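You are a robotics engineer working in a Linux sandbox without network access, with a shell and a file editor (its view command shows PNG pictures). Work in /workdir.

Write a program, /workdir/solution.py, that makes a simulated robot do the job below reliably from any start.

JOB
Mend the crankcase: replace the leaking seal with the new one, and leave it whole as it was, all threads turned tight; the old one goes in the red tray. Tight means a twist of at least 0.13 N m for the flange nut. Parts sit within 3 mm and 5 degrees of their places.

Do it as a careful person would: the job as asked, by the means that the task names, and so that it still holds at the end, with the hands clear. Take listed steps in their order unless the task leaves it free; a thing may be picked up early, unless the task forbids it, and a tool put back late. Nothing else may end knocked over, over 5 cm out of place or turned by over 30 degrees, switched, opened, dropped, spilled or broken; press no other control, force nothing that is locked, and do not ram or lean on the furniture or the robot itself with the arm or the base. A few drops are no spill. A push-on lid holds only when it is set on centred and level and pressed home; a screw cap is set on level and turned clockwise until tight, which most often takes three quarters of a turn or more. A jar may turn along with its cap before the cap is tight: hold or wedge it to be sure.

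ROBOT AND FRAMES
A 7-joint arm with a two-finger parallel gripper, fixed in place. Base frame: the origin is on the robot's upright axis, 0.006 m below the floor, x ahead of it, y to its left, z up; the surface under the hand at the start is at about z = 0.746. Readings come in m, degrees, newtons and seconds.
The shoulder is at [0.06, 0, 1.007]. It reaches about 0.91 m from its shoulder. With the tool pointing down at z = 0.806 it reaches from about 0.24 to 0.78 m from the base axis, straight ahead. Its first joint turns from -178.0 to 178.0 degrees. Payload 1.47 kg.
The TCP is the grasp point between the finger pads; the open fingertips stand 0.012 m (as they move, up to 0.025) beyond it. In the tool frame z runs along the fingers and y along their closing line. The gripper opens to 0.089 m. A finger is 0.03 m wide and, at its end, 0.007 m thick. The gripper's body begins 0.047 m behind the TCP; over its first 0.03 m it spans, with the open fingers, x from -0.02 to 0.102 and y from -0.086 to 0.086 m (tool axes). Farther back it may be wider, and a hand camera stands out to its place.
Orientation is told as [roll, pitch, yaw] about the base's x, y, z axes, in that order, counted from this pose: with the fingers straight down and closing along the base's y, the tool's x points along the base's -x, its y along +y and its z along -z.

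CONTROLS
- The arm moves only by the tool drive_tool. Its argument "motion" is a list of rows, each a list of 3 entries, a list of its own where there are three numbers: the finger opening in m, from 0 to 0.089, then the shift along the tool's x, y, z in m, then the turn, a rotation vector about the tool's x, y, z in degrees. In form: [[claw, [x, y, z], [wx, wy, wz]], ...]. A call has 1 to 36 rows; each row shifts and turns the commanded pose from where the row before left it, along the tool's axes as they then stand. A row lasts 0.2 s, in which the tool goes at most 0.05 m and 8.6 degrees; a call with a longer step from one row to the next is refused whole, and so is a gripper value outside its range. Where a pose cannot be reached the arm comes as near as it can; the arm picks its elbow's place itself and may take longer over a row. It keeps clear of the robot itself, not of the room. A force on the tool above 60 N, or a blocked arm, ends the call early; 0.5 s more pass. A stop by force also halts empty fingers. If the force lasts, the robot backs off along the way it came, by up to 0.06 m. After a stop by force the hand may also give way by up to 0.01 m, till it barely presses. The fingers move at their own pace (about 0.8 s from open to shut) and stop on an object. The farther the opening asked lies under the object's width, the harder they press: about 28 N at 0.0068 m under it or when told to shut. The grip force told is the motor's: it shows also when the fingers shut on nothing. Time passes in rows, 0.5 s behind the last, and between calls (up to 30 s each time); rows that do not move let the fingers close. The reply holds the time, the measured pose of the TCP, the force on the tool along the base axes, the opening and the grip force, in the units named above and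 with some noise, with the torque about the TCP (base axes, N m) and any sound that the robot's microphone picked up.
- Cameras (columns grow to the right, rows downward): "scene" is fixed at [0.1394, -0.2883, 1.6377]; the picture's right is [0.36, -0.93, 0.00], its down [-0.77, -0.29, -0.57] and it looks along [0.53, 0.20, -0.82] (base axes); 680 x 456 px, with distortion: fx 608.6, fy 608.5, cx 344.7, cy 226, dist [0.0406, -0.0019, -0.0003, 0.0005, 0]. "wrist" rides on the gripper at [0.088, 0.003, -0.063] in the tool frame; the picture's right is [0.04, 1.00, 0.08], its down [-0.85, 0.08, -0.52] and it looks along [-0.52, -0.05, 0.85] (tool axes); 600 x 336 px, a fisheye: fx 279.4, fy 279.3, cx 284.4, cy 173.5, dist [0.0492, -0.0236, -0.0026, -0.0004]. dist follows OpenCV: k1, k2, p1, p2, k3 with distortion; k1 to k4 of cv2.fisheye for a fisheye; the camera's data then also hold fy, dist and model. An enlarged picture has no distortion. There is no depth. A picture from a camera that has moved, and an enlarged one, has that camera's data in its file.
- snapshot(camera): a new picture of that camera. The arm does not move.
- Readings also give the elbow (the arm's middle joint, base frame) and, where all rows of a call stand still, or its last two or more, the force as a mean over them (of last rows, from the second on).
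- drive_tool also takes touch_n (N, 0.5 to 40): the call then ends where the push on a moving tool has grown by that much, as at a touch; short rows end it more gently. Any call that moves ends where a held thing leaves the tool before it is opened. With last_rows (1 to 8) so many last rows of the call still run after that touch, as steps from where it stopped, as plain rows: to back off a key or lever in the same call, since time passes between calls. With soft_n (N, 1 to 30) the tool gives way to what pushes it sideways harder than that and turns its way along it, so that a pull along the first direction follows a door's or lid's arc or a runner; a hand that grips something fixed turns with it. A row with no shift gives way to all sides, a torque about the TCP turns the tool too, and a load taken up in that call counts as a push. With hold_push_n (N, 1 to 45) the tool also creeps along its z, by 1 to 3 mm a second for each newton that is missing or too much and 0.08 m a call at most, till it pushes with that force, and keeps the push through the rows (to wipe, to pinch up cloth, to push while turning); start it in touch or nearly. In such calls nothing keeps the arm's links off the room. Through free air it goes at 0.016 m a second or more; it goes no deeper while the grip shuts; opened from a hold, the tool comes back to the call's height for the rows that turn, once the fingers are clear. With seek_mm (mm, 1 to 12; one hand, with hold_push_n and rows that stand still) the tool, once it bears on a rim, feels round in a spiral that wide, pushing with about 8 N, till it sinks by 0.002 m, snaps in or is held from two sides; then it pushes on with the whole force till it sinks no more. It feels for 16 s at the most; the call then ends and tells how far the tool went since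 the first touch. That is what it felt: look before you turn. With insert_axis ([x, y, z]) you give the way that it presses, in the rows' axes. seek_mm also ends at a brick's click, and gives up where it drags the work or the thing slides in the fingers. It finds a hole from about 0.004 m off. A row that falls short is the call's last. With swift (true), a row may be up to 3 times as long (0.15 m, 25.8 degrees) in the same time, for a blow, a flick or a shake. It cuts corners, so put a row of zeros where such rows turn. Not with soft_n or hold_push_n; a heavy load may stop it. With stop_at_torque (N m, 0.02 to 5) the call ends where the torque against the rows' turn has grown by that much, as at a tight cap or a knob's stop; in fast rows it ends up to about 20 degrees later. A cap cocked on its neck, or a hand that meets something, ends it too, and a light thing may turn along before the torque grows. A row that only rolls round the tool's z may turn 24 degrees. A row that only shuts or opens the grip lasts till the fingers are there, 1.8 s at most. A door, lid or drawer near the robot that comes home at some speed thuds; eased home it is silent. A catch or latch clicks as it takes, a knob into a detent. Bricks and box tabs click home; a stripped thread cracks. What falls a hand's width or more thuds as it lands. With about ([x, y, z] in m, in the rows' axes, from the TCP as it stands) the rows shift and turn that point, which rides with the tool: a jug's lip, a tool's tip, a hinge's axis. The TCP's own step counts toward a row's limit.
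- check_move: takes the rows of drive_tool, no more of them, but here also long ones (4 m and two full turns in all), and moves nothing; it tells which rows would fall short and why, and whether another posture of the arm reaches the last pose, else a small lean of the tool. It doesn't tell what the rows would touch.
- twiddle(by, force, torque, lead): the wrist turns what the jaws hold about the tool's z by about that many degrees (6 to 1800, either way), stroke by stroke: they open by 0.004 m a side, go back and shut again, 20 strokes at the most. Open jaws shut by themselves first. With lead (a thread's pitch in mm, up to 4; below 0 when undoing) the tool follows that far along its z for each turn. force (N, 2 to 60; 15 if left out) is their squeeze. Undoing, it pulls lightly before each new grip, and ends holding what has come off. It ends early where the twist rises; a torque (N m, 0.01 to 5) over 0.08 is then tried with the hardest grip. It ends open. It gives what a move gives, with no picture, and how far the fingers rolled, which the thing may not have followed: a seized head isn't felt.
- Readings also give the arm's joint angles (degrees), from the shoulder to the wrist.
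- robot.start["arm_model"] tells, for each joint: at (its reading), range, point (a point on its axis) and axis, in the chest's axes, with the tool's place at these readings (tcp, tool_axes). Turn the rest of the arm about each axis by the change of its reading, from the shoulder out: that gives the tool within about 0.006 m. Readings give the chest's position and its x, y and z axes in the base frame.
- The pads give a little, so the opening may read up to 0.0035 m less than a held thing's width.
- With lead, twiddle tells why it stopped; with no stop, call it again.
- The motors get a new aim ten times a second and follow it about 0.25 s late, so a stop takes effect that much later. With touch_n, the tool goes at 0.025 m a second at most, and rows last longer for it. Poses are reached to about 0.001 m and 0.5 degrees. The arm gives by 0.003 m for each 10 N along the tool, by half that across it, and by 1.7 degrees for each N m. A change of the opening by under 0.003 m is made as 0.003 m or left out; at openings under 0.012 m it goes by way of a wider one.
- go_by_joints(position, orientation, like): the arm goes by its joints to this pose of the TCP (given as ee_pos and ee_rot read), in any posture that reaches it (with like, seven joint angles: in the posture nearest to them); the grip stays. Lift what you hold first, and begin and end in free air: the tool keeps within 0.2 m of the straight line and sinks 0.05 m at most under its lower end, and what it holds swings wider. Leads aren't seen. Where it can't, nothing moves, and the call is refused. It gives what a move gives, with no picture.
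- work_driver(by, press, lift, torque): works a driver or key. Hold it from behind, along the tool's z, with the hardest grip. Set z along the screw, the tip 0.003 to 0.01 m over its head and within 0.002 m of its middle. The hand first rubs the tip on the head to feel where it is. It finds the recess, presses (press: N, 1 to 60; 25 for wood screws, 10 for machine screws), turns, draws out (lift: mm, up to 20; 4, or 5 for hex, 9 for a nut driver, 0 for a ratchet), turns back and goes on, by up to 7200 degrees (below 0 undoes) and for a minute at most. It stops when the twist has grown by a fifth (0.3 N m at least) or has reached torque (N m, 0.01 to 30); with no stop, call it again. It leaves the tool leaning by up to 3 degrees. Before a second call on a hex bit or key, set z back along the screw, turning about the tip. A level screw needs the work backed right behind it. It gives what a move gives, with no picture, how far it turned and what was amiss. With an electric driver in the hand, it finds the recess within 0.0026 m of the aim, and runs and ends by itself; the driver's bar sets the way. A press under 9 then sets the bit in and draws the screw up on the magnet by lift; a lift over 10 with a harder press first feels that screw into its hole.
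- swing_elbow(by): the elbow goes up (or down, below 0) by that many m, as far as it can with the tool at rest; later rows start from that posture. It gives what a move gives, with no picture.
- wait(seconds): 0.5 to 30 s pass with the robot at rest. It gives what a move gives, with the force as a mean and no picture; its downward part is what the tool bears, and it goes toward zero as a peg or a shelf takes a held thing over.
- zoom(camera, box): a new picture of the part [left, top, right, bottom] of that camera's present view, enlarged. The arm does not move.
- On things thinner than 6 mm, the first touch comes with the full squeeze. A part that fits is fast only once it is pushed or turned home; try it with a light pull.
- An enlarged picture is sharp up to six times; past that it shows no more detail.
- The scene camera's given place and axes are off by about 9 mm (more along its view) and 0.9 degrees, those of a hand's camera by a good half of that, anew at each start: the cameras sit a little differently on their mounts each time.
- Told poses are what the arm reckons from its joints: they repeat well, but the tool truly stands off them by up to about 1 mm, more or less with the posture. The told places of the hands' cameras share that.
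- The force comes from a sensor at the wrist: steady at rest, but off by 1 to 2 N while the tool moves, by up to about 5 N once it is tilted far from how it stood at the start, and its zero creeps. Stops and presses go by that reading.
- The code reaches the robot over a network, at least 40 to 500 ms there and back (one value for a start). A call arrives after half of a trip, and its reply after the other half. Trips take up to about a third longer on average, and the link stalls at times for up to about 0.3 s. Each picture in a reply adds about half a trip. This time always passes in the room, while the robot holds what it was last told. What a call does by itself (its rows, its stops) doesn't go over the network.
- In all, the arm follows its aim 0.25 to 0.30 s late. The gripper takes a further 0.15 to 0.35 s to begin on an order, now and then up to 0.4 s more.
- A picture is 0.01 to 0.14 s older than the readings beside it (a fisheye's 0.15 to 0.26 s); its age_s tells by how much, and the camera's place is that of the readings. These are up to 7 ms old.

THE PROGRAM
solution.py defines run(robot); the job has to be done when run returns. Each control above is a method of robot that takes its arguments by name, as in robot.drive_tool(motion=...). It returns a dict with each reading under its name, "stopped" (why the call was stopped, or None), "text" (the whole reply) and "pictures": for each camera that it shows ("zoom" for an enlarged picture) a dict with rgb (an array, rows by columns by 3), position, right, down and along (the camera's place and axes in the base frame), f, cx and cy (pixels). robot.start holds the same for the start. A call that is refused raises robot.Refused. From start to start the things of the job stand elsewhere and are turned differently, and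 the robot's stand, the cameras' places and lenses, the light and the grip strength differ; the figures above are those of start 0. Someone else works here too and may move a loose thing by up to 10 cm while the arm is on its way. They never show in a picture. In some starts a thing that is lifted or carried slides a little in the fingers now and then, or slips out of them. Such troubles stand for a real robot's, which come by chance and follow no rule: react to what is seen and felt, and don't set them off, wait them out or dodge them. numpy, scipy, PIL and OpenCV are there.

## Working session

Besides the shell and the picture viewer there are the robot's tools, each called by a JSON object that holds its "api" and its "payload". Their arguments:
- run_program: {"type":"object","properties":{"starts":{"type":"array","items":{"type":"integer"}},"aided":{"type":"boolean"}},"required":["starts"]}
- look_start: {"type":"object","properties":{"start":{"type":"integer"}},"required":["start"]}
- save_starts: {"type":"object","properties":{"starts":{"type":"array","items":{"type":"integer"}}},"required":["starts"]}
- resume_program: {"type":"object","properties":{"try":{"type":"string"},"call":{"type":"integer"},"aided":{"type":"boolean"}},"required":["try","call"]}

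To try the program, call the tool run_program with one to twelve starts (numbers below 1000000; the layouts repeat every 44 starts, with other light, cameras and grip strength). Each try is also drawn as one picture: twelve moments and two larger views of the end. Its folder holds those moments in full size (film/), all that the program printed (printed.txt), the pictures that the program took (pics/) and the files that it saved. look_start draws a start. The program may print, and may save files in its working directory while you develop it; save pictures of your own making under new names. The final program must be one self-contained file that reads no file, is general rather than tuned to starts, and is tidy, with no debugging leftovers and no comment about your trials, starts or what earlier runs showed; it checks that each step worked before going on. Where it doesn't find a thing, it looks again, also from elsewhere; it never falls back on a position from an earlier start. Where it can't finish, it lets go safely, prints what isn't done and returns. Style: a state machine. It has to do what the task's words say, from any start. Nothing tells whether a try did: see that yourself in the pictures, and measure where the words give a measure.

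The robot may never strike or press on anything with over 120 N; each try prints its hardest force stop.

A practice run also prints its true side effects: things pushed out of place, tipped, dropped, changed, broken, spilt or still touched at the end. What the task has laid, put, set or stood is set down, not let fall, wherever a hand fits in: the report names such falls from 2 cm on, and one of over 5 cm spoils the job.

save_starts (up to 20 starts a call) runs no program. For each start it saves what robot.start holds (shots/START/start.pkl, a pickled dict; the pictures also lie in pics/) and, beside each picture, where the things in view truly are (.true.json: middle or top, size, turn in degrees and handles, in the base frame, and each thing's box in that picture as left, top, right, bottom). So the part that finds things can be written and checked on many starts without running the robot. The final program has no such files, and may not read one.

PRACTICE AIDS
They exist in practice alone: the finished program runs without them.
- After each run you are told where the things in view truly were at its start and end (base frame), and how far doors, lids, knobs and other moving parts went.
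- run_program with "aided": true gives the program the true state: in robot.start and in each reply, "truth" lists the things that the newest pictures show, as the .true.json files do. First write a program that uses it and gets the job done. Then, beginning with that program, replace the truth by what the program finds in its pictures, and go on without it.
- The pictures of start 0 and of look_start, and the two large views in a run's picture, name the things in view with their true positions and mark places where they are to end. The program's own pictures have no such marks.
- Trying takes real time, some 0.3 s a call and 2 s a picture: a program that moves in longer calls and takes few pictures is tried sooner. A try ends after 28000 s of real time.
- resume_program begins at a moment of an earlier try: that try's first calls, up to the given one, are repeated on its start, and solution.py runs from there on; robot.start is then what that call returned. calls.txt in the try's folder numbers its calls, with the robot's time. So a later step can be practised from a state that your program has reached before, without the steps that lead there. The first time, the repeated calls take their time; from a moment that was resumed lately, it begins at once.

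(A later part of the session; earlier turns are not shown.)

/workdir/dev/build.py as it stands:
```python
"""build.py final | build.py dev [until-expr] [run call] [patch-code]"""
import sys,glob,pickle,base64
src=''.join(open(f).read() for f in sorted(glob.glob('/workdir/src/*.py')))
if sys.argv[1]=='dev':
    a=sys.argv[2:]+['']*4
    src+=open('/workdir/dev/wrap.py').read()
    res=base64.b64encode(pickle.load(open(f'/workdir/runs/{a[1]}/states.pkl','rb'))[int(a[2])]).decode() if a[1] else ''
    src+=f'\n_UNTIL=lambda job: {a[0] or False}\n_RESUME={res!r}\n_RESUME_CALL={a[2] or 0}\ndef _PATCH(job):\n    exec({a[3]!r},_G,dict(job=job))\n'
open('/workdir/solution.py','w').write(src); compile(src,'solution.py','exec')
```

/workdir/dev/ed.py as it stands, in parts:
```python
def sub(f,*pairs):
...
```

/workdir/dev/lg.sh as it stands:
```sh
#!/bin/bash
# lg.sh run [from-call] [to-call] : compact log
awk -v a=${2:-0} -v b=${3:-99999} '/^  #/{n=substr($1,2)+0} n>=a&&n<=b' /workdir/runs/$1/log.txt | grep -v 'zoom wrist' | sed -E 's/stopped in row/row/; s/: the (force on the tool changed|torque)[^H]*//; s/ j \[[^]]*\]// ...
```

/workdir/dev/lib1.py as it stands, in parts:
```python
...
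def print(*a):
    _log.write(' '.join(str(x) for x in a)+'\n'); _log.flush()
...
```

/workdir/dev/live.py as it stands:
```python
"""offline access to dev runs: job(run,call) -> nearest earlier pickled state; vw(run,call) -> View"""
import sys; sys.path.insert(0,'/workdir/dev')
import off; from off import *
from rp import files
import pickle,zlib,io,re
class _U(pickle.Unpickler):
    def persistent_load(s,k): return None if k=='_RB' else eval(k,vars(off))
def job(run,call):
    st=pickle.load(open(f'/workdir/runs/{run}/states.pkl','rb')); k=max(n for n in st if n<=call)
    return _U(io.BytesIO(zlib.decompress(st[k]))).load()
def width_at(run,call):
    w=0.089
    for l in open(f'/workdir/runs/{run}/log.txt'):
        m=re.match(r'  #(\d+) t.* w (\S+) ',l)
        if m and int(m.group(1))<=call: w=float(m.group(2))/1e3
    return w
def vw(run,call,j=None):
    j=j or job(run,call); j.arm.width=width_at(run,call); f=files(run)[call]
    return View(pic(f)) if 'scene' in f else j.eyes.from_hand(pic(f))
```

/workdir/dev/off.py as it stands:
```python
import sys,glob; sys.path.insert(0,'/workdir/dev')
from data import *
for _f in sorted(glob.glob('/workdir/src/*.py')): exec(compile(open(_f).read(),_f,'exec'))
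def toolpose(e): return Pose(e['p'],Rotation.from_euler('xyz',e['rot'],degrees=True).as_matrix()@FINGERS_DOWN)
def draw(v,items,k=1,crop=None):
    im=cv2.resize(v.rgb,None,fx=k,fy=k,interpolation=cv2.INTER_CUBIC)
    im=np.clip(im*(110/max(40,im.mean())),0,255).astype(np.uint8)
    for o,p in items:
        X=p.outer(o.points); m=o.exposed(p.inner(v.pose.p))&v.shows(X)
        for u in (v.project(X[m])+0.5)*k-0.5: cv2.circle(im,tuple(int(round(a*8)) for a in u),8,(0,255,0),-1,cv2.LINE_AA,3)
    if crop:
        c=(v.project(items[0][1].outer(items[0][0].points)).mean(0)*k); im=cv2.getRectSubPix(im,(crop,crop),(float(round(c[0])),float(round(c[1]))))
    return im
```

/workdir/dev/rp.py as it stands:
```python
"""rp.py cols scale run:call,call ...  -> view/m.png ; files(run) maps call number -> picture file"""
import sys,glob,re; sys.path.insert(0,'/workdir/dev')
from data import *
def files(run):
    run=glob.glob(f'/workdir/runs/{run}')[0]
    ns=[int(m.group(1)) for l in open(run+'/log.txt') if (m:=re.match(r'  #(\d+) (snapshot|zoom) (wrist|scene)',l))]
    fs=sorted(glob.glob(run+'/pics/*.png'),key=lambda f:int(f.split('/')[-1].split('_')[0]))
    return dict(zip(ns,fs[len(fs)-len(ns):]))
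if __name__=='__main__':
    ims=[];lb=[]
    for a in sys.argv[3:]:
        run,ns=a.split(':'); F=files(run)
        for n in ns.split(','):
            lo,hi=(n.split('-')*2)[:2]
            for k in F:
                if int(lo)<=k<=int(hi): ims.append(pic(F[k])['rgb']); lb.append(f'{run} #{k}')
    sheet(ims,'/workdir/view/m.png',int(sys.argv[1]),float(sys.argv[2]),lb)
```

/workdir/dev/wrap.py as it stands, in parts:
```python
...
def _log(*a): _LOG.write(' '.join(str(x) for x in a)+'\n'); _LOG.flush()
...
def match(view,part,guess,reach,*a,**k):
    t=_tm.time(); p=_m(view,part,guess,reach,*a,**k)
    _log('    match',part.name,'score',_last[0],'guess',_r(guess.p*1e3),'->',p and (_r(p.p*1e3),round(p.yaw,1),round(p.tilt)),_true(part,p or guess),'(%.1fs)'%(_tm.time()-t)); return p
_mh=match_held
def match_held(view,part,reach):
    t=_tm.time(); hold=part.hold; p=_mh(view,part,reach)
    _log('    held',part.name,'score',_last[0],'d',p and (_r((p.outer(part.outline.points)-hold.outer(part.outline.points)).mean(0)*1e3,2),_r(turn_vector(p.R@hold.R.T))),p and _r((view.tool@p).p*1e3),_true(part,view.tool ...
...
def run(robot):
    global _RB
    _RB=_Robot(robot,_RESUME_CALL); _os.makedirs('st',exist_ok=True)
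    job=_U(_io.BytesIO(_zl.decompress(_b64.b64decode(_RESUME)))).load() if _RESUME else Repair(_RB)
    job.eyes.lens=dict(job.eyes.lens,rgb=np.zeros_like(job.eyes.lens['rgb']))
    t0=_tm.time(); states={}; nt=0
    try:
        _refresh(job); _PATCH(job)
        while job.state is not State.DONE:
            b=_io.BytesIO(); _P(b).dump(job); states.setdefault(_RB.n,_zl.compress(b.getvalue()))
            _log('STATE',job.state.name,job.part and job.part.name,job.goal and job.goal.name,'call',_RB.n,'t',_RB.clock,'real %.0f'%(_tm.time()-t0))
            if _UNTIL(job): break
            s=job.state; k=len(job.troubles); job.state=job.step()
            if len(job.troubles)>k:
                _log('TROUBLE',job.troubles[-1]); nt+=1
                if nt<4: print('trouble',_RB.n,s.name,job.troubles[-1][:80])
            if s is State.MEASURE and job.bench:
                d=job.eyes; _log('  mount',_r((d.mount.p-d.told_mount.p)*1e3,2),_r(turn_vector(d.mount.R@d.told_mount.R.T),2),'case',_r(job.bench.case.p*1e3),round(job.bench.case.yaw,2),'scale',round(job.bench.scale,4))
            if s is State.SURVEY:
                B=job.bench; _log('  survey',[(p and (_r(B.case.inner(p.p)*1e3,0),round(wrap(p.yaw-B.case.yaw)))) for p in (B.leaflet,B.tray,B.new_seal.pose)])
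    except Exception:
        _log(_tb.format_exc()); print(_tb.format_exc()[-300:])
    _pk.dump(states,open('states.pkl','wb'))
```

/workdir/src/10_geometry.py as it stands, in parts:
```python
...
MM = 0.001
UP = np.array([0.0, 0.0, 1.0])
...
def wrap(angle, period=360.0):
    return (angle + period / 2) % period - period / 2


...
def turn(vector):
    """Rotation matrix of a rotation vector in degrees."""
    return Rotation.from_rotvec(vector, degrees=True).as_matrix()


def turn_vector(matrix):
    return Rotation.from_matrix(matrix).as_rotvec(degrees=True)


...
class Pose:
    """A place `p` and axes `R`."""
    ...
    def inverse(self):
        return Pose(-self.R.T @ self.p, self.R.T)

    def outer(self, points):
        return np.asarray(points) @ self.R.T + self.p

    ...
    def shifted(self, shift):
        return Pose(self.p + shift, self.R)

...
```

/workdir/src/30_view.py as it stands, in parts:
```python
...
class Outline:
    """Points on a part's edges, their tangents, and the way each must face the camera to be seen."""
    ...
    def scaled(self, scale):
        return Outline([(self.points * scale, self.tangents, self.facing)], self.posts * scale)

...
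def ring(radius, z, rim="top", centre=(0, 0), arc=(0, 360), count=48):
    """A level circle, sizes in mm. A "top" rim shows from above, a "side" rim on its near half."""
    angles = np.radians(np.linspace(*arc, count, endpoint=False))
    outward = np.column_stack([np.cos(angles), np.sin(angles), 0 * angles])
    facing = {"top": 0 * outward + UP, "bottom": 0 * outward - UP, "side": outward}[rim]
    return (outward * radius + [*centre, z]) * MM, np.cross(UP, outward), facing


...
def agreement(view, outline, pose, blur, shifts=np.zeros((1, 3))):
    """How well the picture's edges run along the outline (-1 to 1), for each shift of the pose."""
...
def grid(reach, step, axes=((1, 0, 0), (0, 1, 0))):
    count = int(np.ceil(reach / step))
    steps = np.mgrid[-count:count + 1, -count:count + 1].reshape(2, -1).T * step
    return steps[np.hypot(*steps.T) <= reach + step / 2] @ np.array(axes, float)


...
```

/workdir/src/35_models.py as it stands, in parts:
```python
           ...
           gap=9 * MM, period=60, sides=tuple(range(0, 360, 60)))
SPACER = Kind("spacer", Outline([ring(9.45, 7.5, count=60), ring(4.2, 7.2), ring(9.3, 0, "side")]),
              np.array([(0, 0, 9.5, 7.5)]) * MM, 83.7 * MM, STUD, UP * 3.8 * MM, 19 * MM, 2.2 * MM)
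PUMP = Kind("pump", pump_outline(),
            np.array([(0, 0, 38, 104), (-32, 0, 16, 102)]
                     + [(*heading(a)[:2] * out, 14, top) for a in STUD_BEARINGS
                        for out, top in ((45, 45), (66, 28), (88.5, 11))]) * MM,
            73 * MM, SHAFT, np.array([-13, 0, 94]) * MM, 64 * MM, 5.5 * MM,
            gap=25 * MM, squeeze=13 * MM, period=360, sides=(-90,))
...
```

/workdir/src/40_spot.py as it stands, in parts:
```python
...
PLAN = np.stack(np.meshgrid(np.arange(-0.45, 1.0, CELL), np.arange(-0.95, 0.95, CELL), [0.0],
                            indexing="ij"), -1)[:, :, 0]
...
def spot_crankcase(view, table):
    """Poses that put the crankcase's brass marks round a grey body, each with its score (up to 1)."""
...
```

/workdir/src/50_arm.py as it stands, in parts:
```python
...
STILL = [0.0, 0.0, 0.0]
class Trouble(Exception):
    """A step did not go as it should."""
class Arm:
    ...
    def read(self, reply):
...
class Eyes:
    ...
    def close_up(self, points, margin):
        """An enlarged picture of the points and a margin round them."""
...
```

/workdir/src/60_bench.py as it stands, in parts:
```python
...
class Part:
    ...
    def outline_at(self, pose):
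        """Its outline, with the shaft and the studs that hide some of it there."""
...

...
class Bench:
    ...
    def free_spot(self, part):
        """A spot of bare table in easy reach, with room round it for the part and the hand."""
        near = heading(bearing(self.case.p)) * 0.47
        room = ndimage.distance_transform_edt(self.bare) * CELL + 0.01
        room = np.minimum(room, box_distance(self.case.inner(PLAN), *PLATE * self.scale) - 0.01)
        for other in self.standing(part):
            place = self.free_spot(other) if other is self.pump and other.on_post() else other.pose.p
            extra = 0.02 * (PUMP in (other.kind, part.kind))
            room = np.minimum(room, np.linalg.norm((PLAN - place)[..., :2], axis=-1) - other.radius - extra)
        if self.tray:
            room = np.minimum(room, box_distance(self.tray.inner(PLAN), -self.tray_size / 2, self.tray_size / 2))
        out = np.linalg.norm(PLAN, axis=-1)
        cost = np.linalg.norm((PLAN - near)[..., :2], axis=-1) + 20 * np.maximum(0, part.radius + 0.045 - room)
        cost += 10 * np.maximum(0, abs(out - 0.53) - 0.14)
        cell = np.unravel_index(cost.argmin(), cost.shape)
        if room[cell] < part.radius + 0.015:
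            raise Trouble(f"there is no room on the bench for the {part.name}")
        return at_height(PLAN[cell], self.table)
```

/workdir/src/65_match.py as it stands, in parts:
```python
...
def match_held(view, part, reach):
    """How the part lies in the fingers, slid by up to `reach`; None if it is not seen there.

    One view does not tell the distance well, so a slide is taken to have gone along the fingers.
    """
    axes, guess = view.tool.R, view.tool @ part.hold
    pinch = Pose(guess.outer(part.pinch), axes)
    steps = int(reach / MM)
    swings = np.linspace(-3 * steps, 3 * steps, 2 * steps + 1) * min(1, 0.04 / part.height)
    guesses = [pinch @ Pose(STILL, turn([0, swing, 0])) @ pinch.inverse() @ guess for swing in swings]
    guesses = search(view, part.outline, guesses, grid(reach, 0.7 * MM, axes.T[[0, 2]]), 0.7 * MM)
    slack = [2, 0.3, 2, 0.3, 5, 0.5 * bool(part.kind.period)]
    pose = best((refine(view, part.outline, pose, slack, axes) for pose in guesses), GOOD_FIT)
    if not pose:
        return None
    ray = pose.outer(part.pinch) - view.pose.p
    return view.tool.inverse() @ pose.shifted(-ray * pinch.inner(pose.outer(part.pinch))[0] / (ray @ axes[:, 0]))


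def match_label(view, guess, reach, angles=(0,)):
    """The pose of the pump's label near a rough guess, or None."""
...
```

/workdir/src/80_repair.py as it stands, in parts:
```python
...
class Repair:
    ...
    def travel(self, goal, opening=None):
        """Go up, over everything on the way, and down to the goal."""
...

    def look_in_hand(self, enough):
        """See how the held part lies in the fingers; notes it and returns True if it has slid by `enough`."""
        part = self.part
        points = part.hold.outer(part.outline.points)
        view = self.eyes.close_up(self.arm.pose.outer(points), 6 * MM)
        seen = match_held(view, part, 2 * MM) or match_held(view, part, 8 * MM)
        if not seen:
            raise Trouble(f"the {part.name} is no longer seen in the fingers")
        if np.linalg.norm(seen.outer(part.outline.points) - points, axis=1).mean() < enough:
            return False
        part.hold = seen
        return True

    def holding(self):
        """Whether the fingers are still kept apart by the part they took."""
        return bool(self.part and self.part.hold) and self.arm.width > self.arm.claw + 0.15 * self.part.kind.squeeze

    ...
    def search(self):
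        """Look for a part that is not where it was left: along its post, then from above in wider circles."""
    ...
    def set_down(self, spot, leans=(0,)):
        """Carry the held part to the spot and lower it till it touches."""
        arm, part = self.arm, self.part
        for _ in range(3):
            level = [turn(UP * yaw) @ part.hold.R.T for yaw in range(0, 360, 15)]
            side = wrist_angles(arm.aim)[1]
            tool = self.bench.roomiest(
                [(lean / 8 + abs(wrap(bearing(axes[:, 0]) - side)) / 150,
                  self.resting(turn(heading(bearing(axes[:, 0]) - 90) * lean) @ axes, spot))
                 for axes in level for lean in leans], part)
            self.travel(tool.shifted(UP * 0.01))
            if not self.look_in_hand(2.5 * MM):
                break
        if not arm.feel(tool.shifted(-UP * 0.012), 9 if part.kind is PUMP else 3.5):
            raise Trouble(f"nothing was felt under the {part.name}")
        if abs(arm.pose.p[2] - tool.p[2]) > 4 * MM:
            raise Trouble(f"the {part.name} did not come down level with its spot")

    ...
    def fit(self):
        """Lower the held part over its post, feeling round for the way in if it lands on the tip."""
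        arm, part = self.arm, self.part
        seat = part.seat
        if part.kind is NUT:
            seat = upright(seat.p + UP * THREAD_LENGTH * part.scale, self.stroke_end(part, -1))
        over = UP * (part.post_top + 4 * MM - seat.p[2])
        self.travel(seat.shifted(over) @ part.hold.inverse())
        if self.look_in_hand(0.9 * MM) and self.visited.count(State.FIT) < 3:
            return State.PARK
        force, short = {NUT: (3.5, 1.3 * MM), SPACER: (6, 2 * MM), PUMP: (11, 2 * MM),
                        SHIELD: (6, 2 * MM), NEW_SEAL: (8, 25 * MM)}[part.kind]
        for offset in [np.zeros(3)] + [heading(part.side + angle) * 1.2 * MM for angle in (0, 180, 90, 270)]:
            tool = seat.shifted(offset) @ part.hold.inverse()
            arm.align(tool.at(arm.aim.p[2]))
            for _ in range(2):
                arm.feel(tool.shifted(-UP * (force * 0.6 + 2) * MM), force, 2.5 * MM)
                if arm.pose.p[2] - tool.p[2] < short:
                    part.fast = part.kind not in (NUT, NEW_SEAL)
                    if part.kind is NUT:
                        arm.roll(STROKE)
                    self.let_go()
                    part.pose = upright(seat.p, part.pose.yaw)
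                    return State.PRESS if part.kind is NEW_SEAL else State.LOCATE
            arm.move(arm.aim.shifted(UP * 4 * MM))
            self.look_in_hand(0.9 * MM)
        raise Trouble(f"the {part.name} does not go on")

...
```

View /workdir/view/m.png

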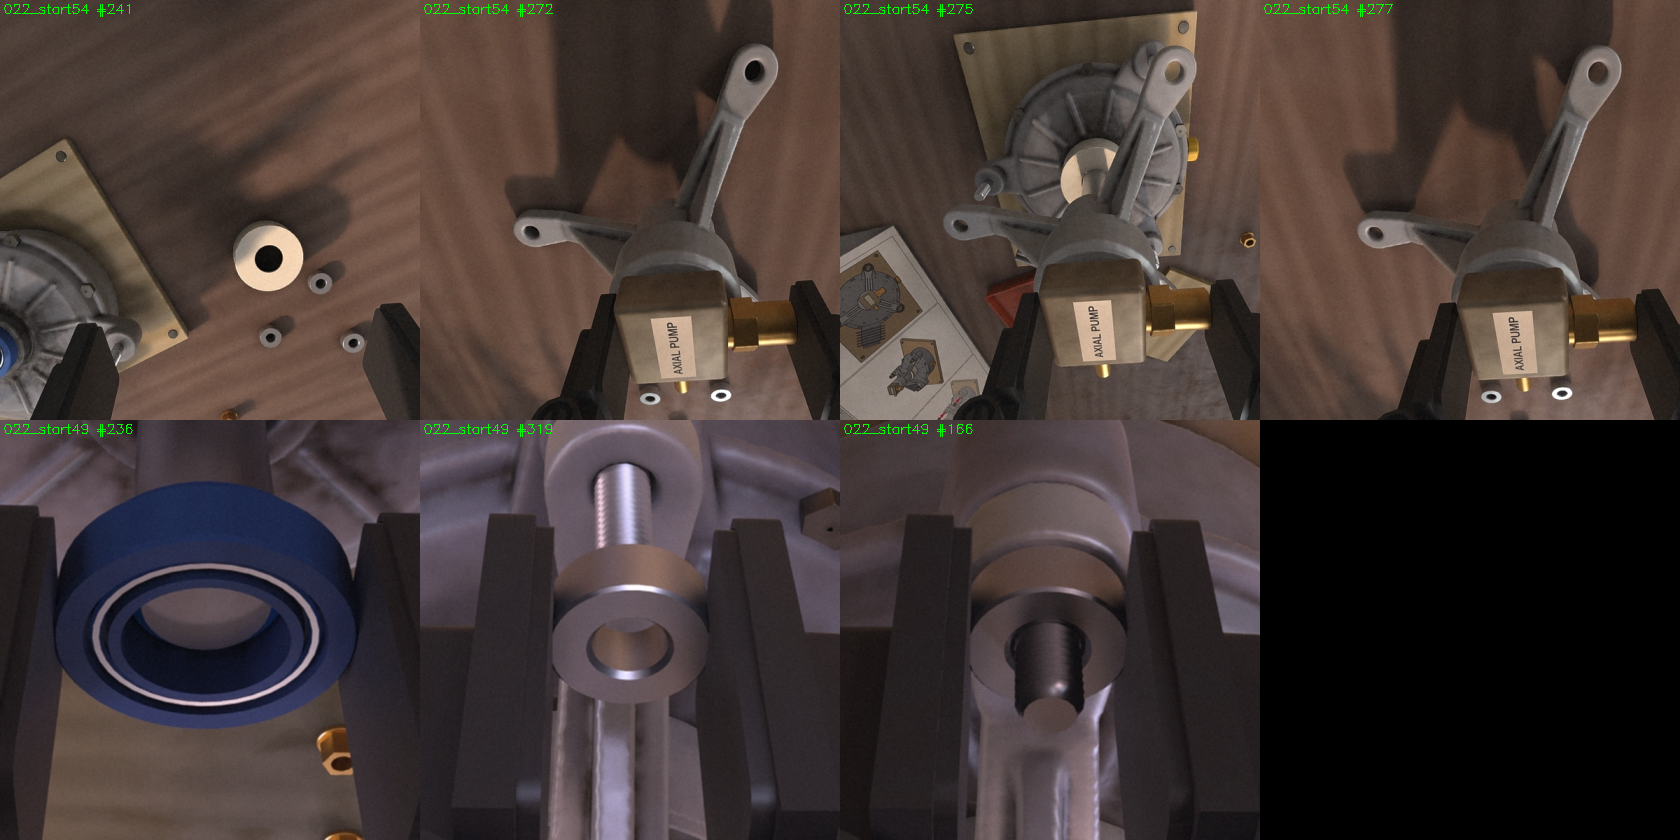

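```bash
cd /workdir && dev/lg.sh 022_start49 220 228; dev/lg.sh 022_start49 237 285 | grep -vE "^ #[0-9]+ t[0-9]+ 3 \["; echo; dev/lg.sh 022_start54 224 236; grep -E "mount" runs/022_start*/log.txt | cut -c6-; grep -m1 "match spacer" runs/022_start*/log.txt | cut -c6-
```

```text
 #220 snapshot wrist
STATE NEXT_STEP leaking seal DISCARD call 220 t 828.9
STATE LOCATE new seal FIT call 220 t 828.9
 #221 t834 15 [512.0,102.8,799.1] [0.0,-0.1,-179.8] F [0.2,-0.1,-1.0] T -0.02 w 51.3 0.1
 match new seal score [0.95] guess [512.0,103.0,738.8] -> ([509.2,103.7,738.8],0.0,0) true [509.0,104.0] foot 0.738 tilt 0 yaw -59.0
STATE GRIP new seal FIT call 222 t 833.6
 #223 t838 12 [509.6,104.2,799.0] [0.1,0.0,-150.1] F [0.3,-0.6,-0.7] T -0.03 w 51.3 0.1
 #224 t840 7 {'touch': 7} [509.5,103.8,768.1] [0.1,0.0,-150.1] F [-0.1,-0.4,-1.1] T -0.03 w 51.3 0.0
 #225 t842 1 [509.8,104.1,768.8] [-0.4,-0.2,-150.1] F [0.2,1.0,0.4] T -0.03 w 36.7 3.8
 match new seal score [0.82] guess [509.2,103.7,738.8] -> ([509.8,103.4,738.8],30.0,0) true [509.0,104.0] foot 0.738 tilt 0 yaw -59.0
STATE LIFT new seal FIT call 226 t 841.6
 #227 t844 3 [509.9,103.4,780.8] [-0.4,-0.2,-150.2] F [0.0,0.1,-0.7] T -0.03 w 36.7 3.4
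STATE FIT new seal FIT call 227 t 843.7
 #228 t848 19 [649.6,-29.4,906.2] [-0.5,-0.4,-176.7] F [0.0,-0.3,-0.8] T -0.04 w 36.7 4.2
 #237 t862 4 [652.4,-29.5,893.7] [0.5,-7.3,-176.7] F [0.6,-1.0,-1.1] T -0.04 w 38.7 10.6
 #238 t867 24 {'touch': 8} [652.6,-29.7,841.9] [0.5,-7.3,-176.7] F [-0.4,-0.8,-0.1] T -0.05 w 38.7 10.3 STOP row 24
 #239 t869 1 [652.6,-29.7,841.9] [0.5,-7.3,-176.7] F [-0.1,-0.5,-0.7] T -0.04 w 51.3 0.0
 #240 t870 5 [652.0,-29.2,907.6] [0.5,-7.3,-176.7] F [-0.1,-0.6,-0.8] T -0.03 w 51.3 0.1
STATE PRESS new seal FIT call 240 t 870.5
 #241 t873 8 [648.7,-30.5,905.8] [-0.2,0.0,-176.7] F [0.2,-0.4,-0.4] T -0.03 w 26.4 0.0
 #242 t879 29 {'touch': 20} [649.8,-30.7,851.0] [-0.1,0.2,-176.8] F [-0.4,-0.3,1.5] T -0.03 w 26.4 0.0 STOP row 24
 #243 t881 11 {'touch': 32} [649.1,-30.8,849.9] [0.0,0.1,-176.8] F [-1.7,0.0,3.1] T -0.02 w 26.4 0.2 STOP row 9HEARD snap
 #244 t883 5 [648.4,-30.3,904.9] [-0.1,0.2,-176.8] F [-0.1,-0.2,-0.6] T -0.03 w 26.4 0.0
STATE LOCATE new seal FIT call 244 t 882.9
 match new seal score [0.9] guess [649.0,-30.3,811.4] -> ([649.4,-30.3,811.4],3.2,0) true [649.0,-30.0] foot 0.812 tilt 0 yaw -86.0
STATE NEXT_STEP new seal FIT call 246 t 884.4
STATE LOCATE splash shield FIT call 246 t 884.4
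 #247 t890 17 [603.9,-218.3,805.7] [0.1,-0.1,165.0] F [-0.2,-0.7,-0.5] T -0.03 w 70.4 0.1
 match splash shield score [0.95] guess [604.2,-218.2,738.8] -> ([604.2,-218.4,738.8],0.1,0) true [605.0,-218.0] foot 0.739 tilt 0 yaw -90.0
STATE GRIP splash shield FIT call 248 t 889.6
 #250 t894 8 {'touch': 7} [604.2,-218.7,768.3] [0.1,-0.2,165.0] F [-0.3,-0.4,-0.7] T -0.02 w 70.4 0.0
 #251 t897 1 [604.4,-218.9,768.7] [0.1,-0.2,165.3] F [-0.1,-0.3,-0.4] T -0.03 w 52.4 27.4
 match splash shield score [0.87] guess [604.2,-218.4,738.8] -> ([604.2,-218.8,738.8],-14.9,0) true [604.0,-218.0] foot 0.738 tilt 0 yaw -90.0
STATE LIFT splash shield FIT call 252 t 896.6
STATE FIT splash shield FIT call 253 t 898.6
 #254 t903 19 [649.3,-29.5,905.6] [0.4,-0.4,-176.7] F [-0.3,-0.3,-0.6] T -0.03 w 52.4 27.5
 held splash shield score [0.78] d ([0.0,-0.03,0.13],[-0.2,-0.0,-0.0]) [649.1,-30.0,875.9] true [649.0,-29.0] foot 0.875 tilt 0 yaw -72.0
 #259 t916 31 {'touch': 6} [649.2,-30.5,835.0] [0.0,-0.1,-176.7] F [-0.4,-0.3,0.2] T -0.02 w 52.4 27.2 STOP row 31
 #260 t917 1 [649.3,-30.5,835.0] [0.0,-0.2,-176.7] F [-0.2,-0.1,-0.3] T -0.02 w 69.5 0.0
 #261 t919 5 [648.6,-30.4,902.3] [0.0,-0.1,-176.7] F [-0.2,-0.2,-0.7] T -0.03 w 69.5 0.1
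STATE LOCATE splash shield FIT call 261 t 919.0
 match splash shield score [0.91] guess [649.3,-30.4,805.3] -> ([649.3,-30.7,805.3],3.1,0) true [649.0,-30.0] foot 0.805 tilt 0 yaw -72.0
STATE NEXT_STEP splash shield FIT call 263 t 920.5
STATE LOCATE pump FIT call 263 t 920.5
 #264 t927 23 [515.1,-437.4,877.3] [0.0,-0.1,105.2] F [-0.3,-0.2,-0.6] T -0.03 w 87.6 0.0
 match pump score [0.91] guess [527.4,-434.4,738.8] -> ([527.4,-434.4,738.8],14.9,0) true [549.0,-429.0] foot 0.739 tilt 0 yaw -75.0
STATE GRIP pump FIT call 265 t 926.6
 #267 t932 7 {'touch': 7} [514.9,-437.5,845.0] [0.0,-0.1,104.7] F [-0.2,-0.1,-0.7] T -0.02 w 87.6 0.2
 #268 t934 1 [515.1,-437.6,845.7] [-0.1,0.0,104.7] F [0.8,0.5,2.3] T -0.08 w 62.5 28.5
 match pump score [0.84] guess [527.4,-434.4,738.8] -> ([526.4,-434.9,738.8],14.8,0) true [548.0,-429.0] foot 0.739 tilt 0 yaw -75.0
STATE LIFT pump FIT call 269 t 933.7
STATE FIT pump FIT call 270 t 935.8
 #271 t942 27 [635.6,-30.3,982.1] [0.0,-0.1,93.2] F [-0.4,-0.2,-7.1] T -0.02 w 62.5 27.8
 held pump score [0.83] d ([0.6,-0.22,-0.29],[-0.0,0.8,0.0]) [647.4,-31.1,875.5] true [670.0,-28.0] foot 0.875 tilt 0 yaw -87.0
STATE PARK pump FIT call 272 t 942.2
 #273 t949 27 [514.2,-437.8,855.5] [0.1,-0.7,104.6] F [-0.1,0.2,-7.2] T -0.02 w 62.5 28.1
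 held pump score [0.86] d ([-0.14,0.05,-0.03],[-0.0,-0.1,-0.1]) [525.9,-434.6,749.3] true [547.0,-428.0] foot 0.747 tilt 1 yaw -75.0
 #275 t952 11 {'touch': 9} [514.4,-437.2,845.7] [-0.2,-0.4,105.1] F [0.0,-0.1,-4.7] T -0.02 w 62.5 28.3 STOP row 9
 #276 t954 1 [514.9,-437.3,845.9] [0.1,-0.8,105.1] F [-0.2,-0.1,-0.3] T -0.03 w 88.4 0.0
 #277 t956 4 [514.6,-437.2,878.4] [0.2,-0.8,105.1] F [-0.4,-0.3,-0.8] T -0.03 w 88.4 0.0
STATE LOCATE pump FIT call 277 t 955.9
 match pump score [0.91] guess [526.9,-434.9,738.8] -> ([526.4,-434.5,738.8],15.2,0) true [548.0,-428.0] foot 0.739 tilt 0 yaw -75.0
STATE GRIP pump FIT call 279 t 957.4
 #281 t963 7 {'touch': 7} [513.9,-437.6,845.6] [-0.1,0.2,105.1] F [-0.2,0.1,-0.5] T -0.03 w 88.4 0.0
 #282 t964 1 [514.0,-437.5,845.7] [-0.2,0.3,105.2] F [0.3,-0.1,-0.6] T -0.02 w 62.5 27.9
 match pump score [0.85] guess [526.4,-434.5,738.8] -> ([525.4,-434.6,738.8],15.2,0) true [547.0,-429.0] foot 0.739 tilt 0 yaw -75.0
STATE LIFT pump FIT call 283 t 964.5
STATE FIT pump FIT call 284 t 966.6
 #285 t973 27 [635.5,-29.7,983.5] [-0.2,0.0,93.4] F [-0.1,-0.4,-7.0] T -0.03 w 62.5 27.8

 #224 t765 3 [408.1,238.2,780.9] [0.0,0.0,-150.0] F [0.4,0.0,-0.1] T 0.03 w 36.4 2.5
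STATE FIT new seal FIT call 224 t 764.8
 #225 t771 26 [570.3,-105.4,906.3] [0.4,0.0,177.9] F [0.6,-0.3,0.1] T 0.03 w 36.4 2.4
 held new seal score [0.84] d ([-0.01,-0.31,-0.57],[0.2,0.2,0.0]) [570.0,-105.4,877.7] true [569.0,-105.0] foot 0.876 tilt 1 yaw -169.0
 #227 t772 3 [570.2,-105.9,906.2] [-0.1,0.2,177.9] F [0.5,-0.2,-0.1] T 0.02 w 36.4 2.3
 #228 t774 3 [570.9,-106.5,906.2] [-0.1,0.2,177.9] F [0.4,-0.2,-0.2] T 0.02 w 36.4 2.7
 #229 t775 3 [570.9,-106.5,906.3] [-0.1,0.2,177.9] F [0.5,-0.2,-0.3] T 0.02 w 36.4 2.3
 #230 t782 29 {'touch': 8} [571.9,-106.1,841.4] [0.1,0.0,178.1] F [2.1,-0.8,-0.8] T 0.04 w 37.2 5.0 STOP row 29
 #231 t783 1 [570.9,-105.6,842.7] [0.1,0.0,178.1] F [0.6,-0.1,-0.1] T 0.04 w 51.2 0.0
 #232 t785 5 [571.1,-105.8,907.0] [0.1,-0.1,178.2] F [0.5,-0.2,0.1] T 0.02 w 51.2 0.1
STATE PRESS new seal FIT call 232 t 784.7
 #233 t786 3 [571.1,-105.9,907.0] [0.1,-0.1,178.2] F [0.5,-0.2,-0.1] T 0.02 w 26.0 0.1
 #234 t792 30 {'touch': 20} [570.7,-105.6,850.5] [-0.1,0.0,178.1] F [-0.6,-0.1,1.6] T 0.05 w 26.0 0.3 STOP row 24HEARD snap
 #235 t793 5 [570.3,-106.2,905.6] [0.0,0.1,178.2] F [0.5,0.0,0.2] T 0.01 w 26.0 0.1
STATE LOCATE new seal FIT call 235 t 793.4
 #236 t795 3 [570.3,-106.2,905.5] [0.0,0.1,178.2] F [0.3,-0.1,0.1] T 0.01 w 51.2 0.0
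022_start46/log.txt:  mount [-0.19, 4.49, -4.98] [-0.04, 0.27, -0.24] case [217.2, -578.2, 743.3] -52.99 scale 0.9939
022_start49/log.txt:  mount [-3.55, -1.34, -9.66] [-0.05, 0.34, -0.21] case [649.0, -30.3, 738.8] 3.18 scale 0.988
022_start49/log.txt:  #408 t1303 drive 12 {'stop_': 0.06} [610.1, -107.9, 855.8] [0.0, -0.1, 62.4] F [0.0, -0.6, -0.9] T -0.05 w 12.3 23.2 j [-8.0, 4.0, 104.0] STOP stopped in row 7: the torque grew by the amount asked; the commanded pose is now the measured one 
022_start49/log.txt:  #484 t1521 drive 12 {'stop_': 0.06} [601.7, 42.7, 856.6] [-0.1, 0.2, -55.1] F [-0.3, -0.1, -0.9] T -0.06 w 12.3 22.7 j [-2.0, 1.0, -121.0] STOP stopped in row 7: the torque grew by the amount asked; the commanded pose is now the measured one 
022_start49/log.txt:  #559 t1740 drive 12 {'stop_': 0.06} [735.2, -25.4, 856.5] [0.0, 0.0, -173.4] F [-1.4, -0.4, 0.1] T -0.06 w 12.3 23.1 j [-9.0, 8.0, -12.0] STOP stopped in row 7: the torque grew by the amount asked; the commanded pose is now the measured one 
022_start54/log.txt:  mount [2.17, 1.35, -6.12] [0.23, 0.12, -0.79] case [570.8, -105.9, 739.8] -2.01 scale 0.9806
022_start54/log.txt:  #389 t1159 drive 12 {'stop_': 0.06} [524.8, -180.3, 857.4] [0.3, 0.0, 61.9] F [0.0, 0.6, 0.1] T -0.04 w 12.3 18.0 j [-16.0, 5.0, 93.0] STOP stopped in row 6: the torque grew by the amount asked; the commanded pose is now the measured one 
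022_start54/log.txt:  #435 t1322 drive 12 {'stop_': 0.06} [530.2, -29.4, 857.6] [0.1, 0.0, -60.9] F [0.3, -1.3, -0.1] T -0.04 w 12.0 17.7 j [-22.0, 5.0, -126.0] STOP stopped in row 7: the torque grew by the amount asked; the commanded pose is now the measured one 
022_start54/log.txt:  #480 t1476 drive 12 {'stop_': 0.06} [658.4, -109.4, 857.8] [0.0, -0.1, -178.7] F [0.7, 0.0, 0.3] T -0.04 w 12.0 17.8 j [-18.0, 12.0, -19.0] STOP stopped in row 7: the torque grew by the amount asked; the commanded pose is now the measured one 
022_start46/log.txt:    match spacer score [0.86] guess [270.2, -648.4, 826.5] -> ([270.5, -648.9, 826.5], -53.0, 0) true [271.0, -649.0] foot 0.826 tilt 0 yaw -143.0 (0.1s)
022_start49/log.txt:    match spacer score [0.8] guess [736.3, -25.5, 821.5] -> ([736.4, -25.7, 821.5], 3.2, 0) true [736.0, -25.0] foot 0.821 tilt 0 yaw -87.0 (0.1s)
022_start54/log.txt:    match spacer score [0.78] guess [657.5, -108.9, 821.9] -> ([657.8, -109.3, 821.9], -2.0, 0) true [657.0, -109.0] foot 0.821 tilt 0 yaw -92.0 (0.1s)
```

```bash
cd /workdir && cat >> dev/live.py <<'EOF'
def looks(run,name,kinds=('match','held')):
    """(call, kind, score, line) of the logged looks at a part"""
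    n=0
    for l in open(f'/workdir/runs/{run}/log.txt'):
        if m:=re.match(r'  #(\d+)',l): n=int(m.group(1))
        if (m:=re.match(r'    (match|held) (.*) score \[?([-\d.]+)',l)) and m.group(2)==name and m.group(1) in kinds: yield n,m.group(1),float(m.group(3)),l
EOF
cat > /tmp/t.py <<'EOF'
import sys,time; sys.path.insert(0,'/workdir/dev')
from live import *
V={'old':[ring(9.45,7.5,count=60),ring(4.2,7.2),ring(9.3,0,'side')],
 'a':[ring(9.45,7.3,count=60),ring(4.85,7.5),ring(9.3,0,'side')],
 'b':[ring(9.45,7.3,count=60),ring(4.85,7.5,count=36),ring(4.25,6.8,count=36),ring(9.45,0.3,'side')],
 'c':[ring(9.55,7.2,count=60),ring(4.95,7.5,count=36),ring(4.25,6.7,count=36),ring(9.55,0.3,'side')],
 'd':[ring(9.55,7.3,count=60),ring(4.25,6.8,count=48),ring(9.55,0.3,'side')],}
R={k:[] for k in V}
for run in ('022_start49','022_start54','022_start46'):
    for c,kind,s,l in looks(run,'spacer'):
        j=job(run,c); v=vw(run,c,j); P=j.part
        for k in V:
            P.outline=Outline(V[k]).scaled(P.scale)
            if kind=='match':
                q=match(v,P,P.pose,3*MM); R[k].append((agreement(v,P.outline_at(q),q,1.5)[0] if q else 0,np.nan,np.nan))
            else:
                h=match_held(v,P,2*MM); R[k].append((agreement(v,P.outline,v.tool@h,1.5)[0],turn_vector(h.R@P.hold.R.T)[1],(h.outer(P.pinch)-P.hold.outer(P.pinch))[2]*1e3) if h else (0,np.nan,np.nan))
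for k in V:
    a=np.array(R[k]); print(k,len(a),np.sort(a[:,0])[:6].round(2),a[:,0].mean().round(3),np.nanmean(a[:,1:],0).round(2),np.nanstd(a[:,1:],0).round(2))
EOF
python3 /tmp/t.py
```

```text
old 60 [0.6  0.61 0.62 0.63 0.63 0.63] 0.787 [ 0.36 -0.09] [2.07 0.17]
a 60 [0.65 0.65 0.66 0.67 0.67 0.68] 0.76 [ 0.73 -0.28] [1.56 0.18]
b 60 [0.63 0.64 0.67 0.67 0.68 0.69] 0.784 [ 0.34 -0.25] [1.24 0.17]
c 60 [0.67 0.67 0.68 0.68 0.7  0.7 ] 0.79 [ 0.37 -0.29] [0.42 0.17]
d 60 [0.62 0.63 0.64 0.64 0.65 0.65] 0.793 [ 0.67 -0.24] [1.51 0.17]
```

```bash
cd /workdir && cat > /tmp/e.py <<'EOF'
import sys; sys.path.insert(0,'/workdir/dev')
from ed import sub
sub('35_models.py','Outline([ring(9.45, 7.5, count=60), ring(4.2, 7.2), ring(9.3, 0, "side")]),',
'''Outline([ring(9.55, 7.3, count=60), ring(4.95, 7.6, count=36),
                                 ring(4.25, 6.8, count=36), ring(9.55, 0.4, "side")]),''')
sub('60_bench.py','''        cost += 10 * np.maximum(0, abs(out - 0.53) - 0.14)
''','''        cost += 10 * np.maximum(0, abs(out - 0.53) - 0.14) + 10 * np.maximum(0, 0.3 + part.radius - PLAN @ self.case.R[:, 0])
''')
sub('65_match.py',('def match_held','    slack = [2, 0.3'),'''def match_held(view, part):
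    """How the part lies in the fingers, or None if it is not seen there.

    One view does not tell the distance well, so a slide is taken to have gone along the fingers.
    """
    axes, guess = view.tool.R, view.tool @ part.hold
    pinch, guesses = Pose(guess.outer(part.pinch), axes), []
    for reach in (1, 10):
        swings = np.linspace(-2.5 * reach, 2.5 * reach, 2 * reach + 1) * min(1, 0.04 / part.height)
        swung = [pinch @ Pose(STILL, turn([0, swing, 0])) @ pinch.inverse() @ guess for swing in swings]
        guesses += search(view, part.outline, swung, grid(reach * MM, 0.8 * MM, [axes[:, 2], axes[:, 0]]), 0.8 * MM)
''')
sub('80_repair.py',('    def look_in_hand','    def holding'),'''    def look_in_hand(self):
        """See how the held part lies in the fingers; returns how far it has slid."""
        part = self.part
        points = part.hold.outer(part.outline.points)
        seen = match_held(self.eyes.close_up(self.arm.pose.outer(points), 7 * MM), part)
        if not seen:
            raise Trouble(f"the {part.name} is no longer seen in the fingers")
        slide = np.linalg.norm(seen.outer(part.outline.points) - points, axis=1).mean()
        if slide > 0.9 * MM or part.kind is PUMP:
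            part.hold = seen
        return slide

''',
'''            self.travel(tool.shifted(UP * 0.01))
            if not self.look_in_hand(2.5 * MM):
''','''            self.travel(tool.shifted(UP * 0.018))
            if self.look_in_hand() < 2.5 * MM:
''',
'''        if abs(arm.pose.p[2] - tool.p[2]) > 4 * MM:
''','''        if arm.pose.p[2] - tool.p[2] > 5 * MM:
            self.bench.bare[np.linalg.norm((PLAN - spot)[..., :2], axis=-1) < part.radius] = False
''',
'if self.look_in_hand(0.9 * MM) and','if self.look_in_hand() > 2 * MM and',
'            self.look_in_hand(0.9 * MM)\n','            self.look_in_hand()\n')
s=open('/workdir/dev/wrap.py').read()
s=s.replace('def match_held(view,part,reach)','def match_held(view,part)').replace('_mh(view,part,reach)','_mh(view,part)')
s=s.replace("    _pk.dump(states","    import resource; _log('MEM',resource.getrusage(0).ru_maxrss//1024)\n    _pk.dump(states")
open('/workdir/dev/wrap.py','w').write(s)
EOF
python3 /tmp/e.py; cat > /tmp/t.py <<'EOF'
import sys,time,resource; sys.path.insert(0,'/workdir/dev')
from live import *
mem=lambda: resource.getrusage(0).ru_maxrss//1024
print('base',mem()); keep=[]
run='022_start54'
for c in [k for k in files(run) if 6<k<18]:
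    j=job(run,c); v=vw(run,c,j); match_label(v,j.label,0.028); keep.append(v)
print(c,mem())
for c in (275,277,291,323):
    j=job(run,c); v=vw(run,c,j); P=j.part; t=time.time(); h=match_held(v,P)
    print(c,P.name,agreement(v,P.outline,v.tool@h,1.5),((h.outer(P.pinch)-P.hold.outer(P.pinch))*1e3).round(2),turn_vector(h.R@P.hold.R.T).round(1),time.time()-t,mem())
j=job(run,6); v=vw(run,6,j); t=time.time(); print(match_label(v,j.label.shifted([0.04,0.03,0]),0.07,range(-10,11,5)).p,time.time()-t,mem())
v=vw(run,2); t=time.time(); spot_crankcase(v,0.746); print(time.time()-t,mem())
EOF
python3 /tmp/t.py
```

```text
base 105
17 160
275 pump [0.89753842] [ 0.   -0.07  2.17] [-1.  -0.5 -0.5] 0.6019234657287598 160
277 pump [0.9208292] [-0.   -0.03  2.17] [-1.  -0.5 -0.6] 0.6227033138275146 160
291 pump [0.9077338] [-0.   -0.05 -0.06] [-0.2 -0.2  0. ] 0.612189531326294 160
323 spacer [0.61307391] [ 0.   -0.06 -0.19] [-0.1  2.7 -0. ] 0.6205792427062988 160
[ 0.57041818 -0.10494742  0.90499192] 4.850977659225464 167
1.030132532119751 220
```

```bash
cd /workdir
python3 dev/build.py dev "len(job.troubles)>3"
```

```text
(no output)
```

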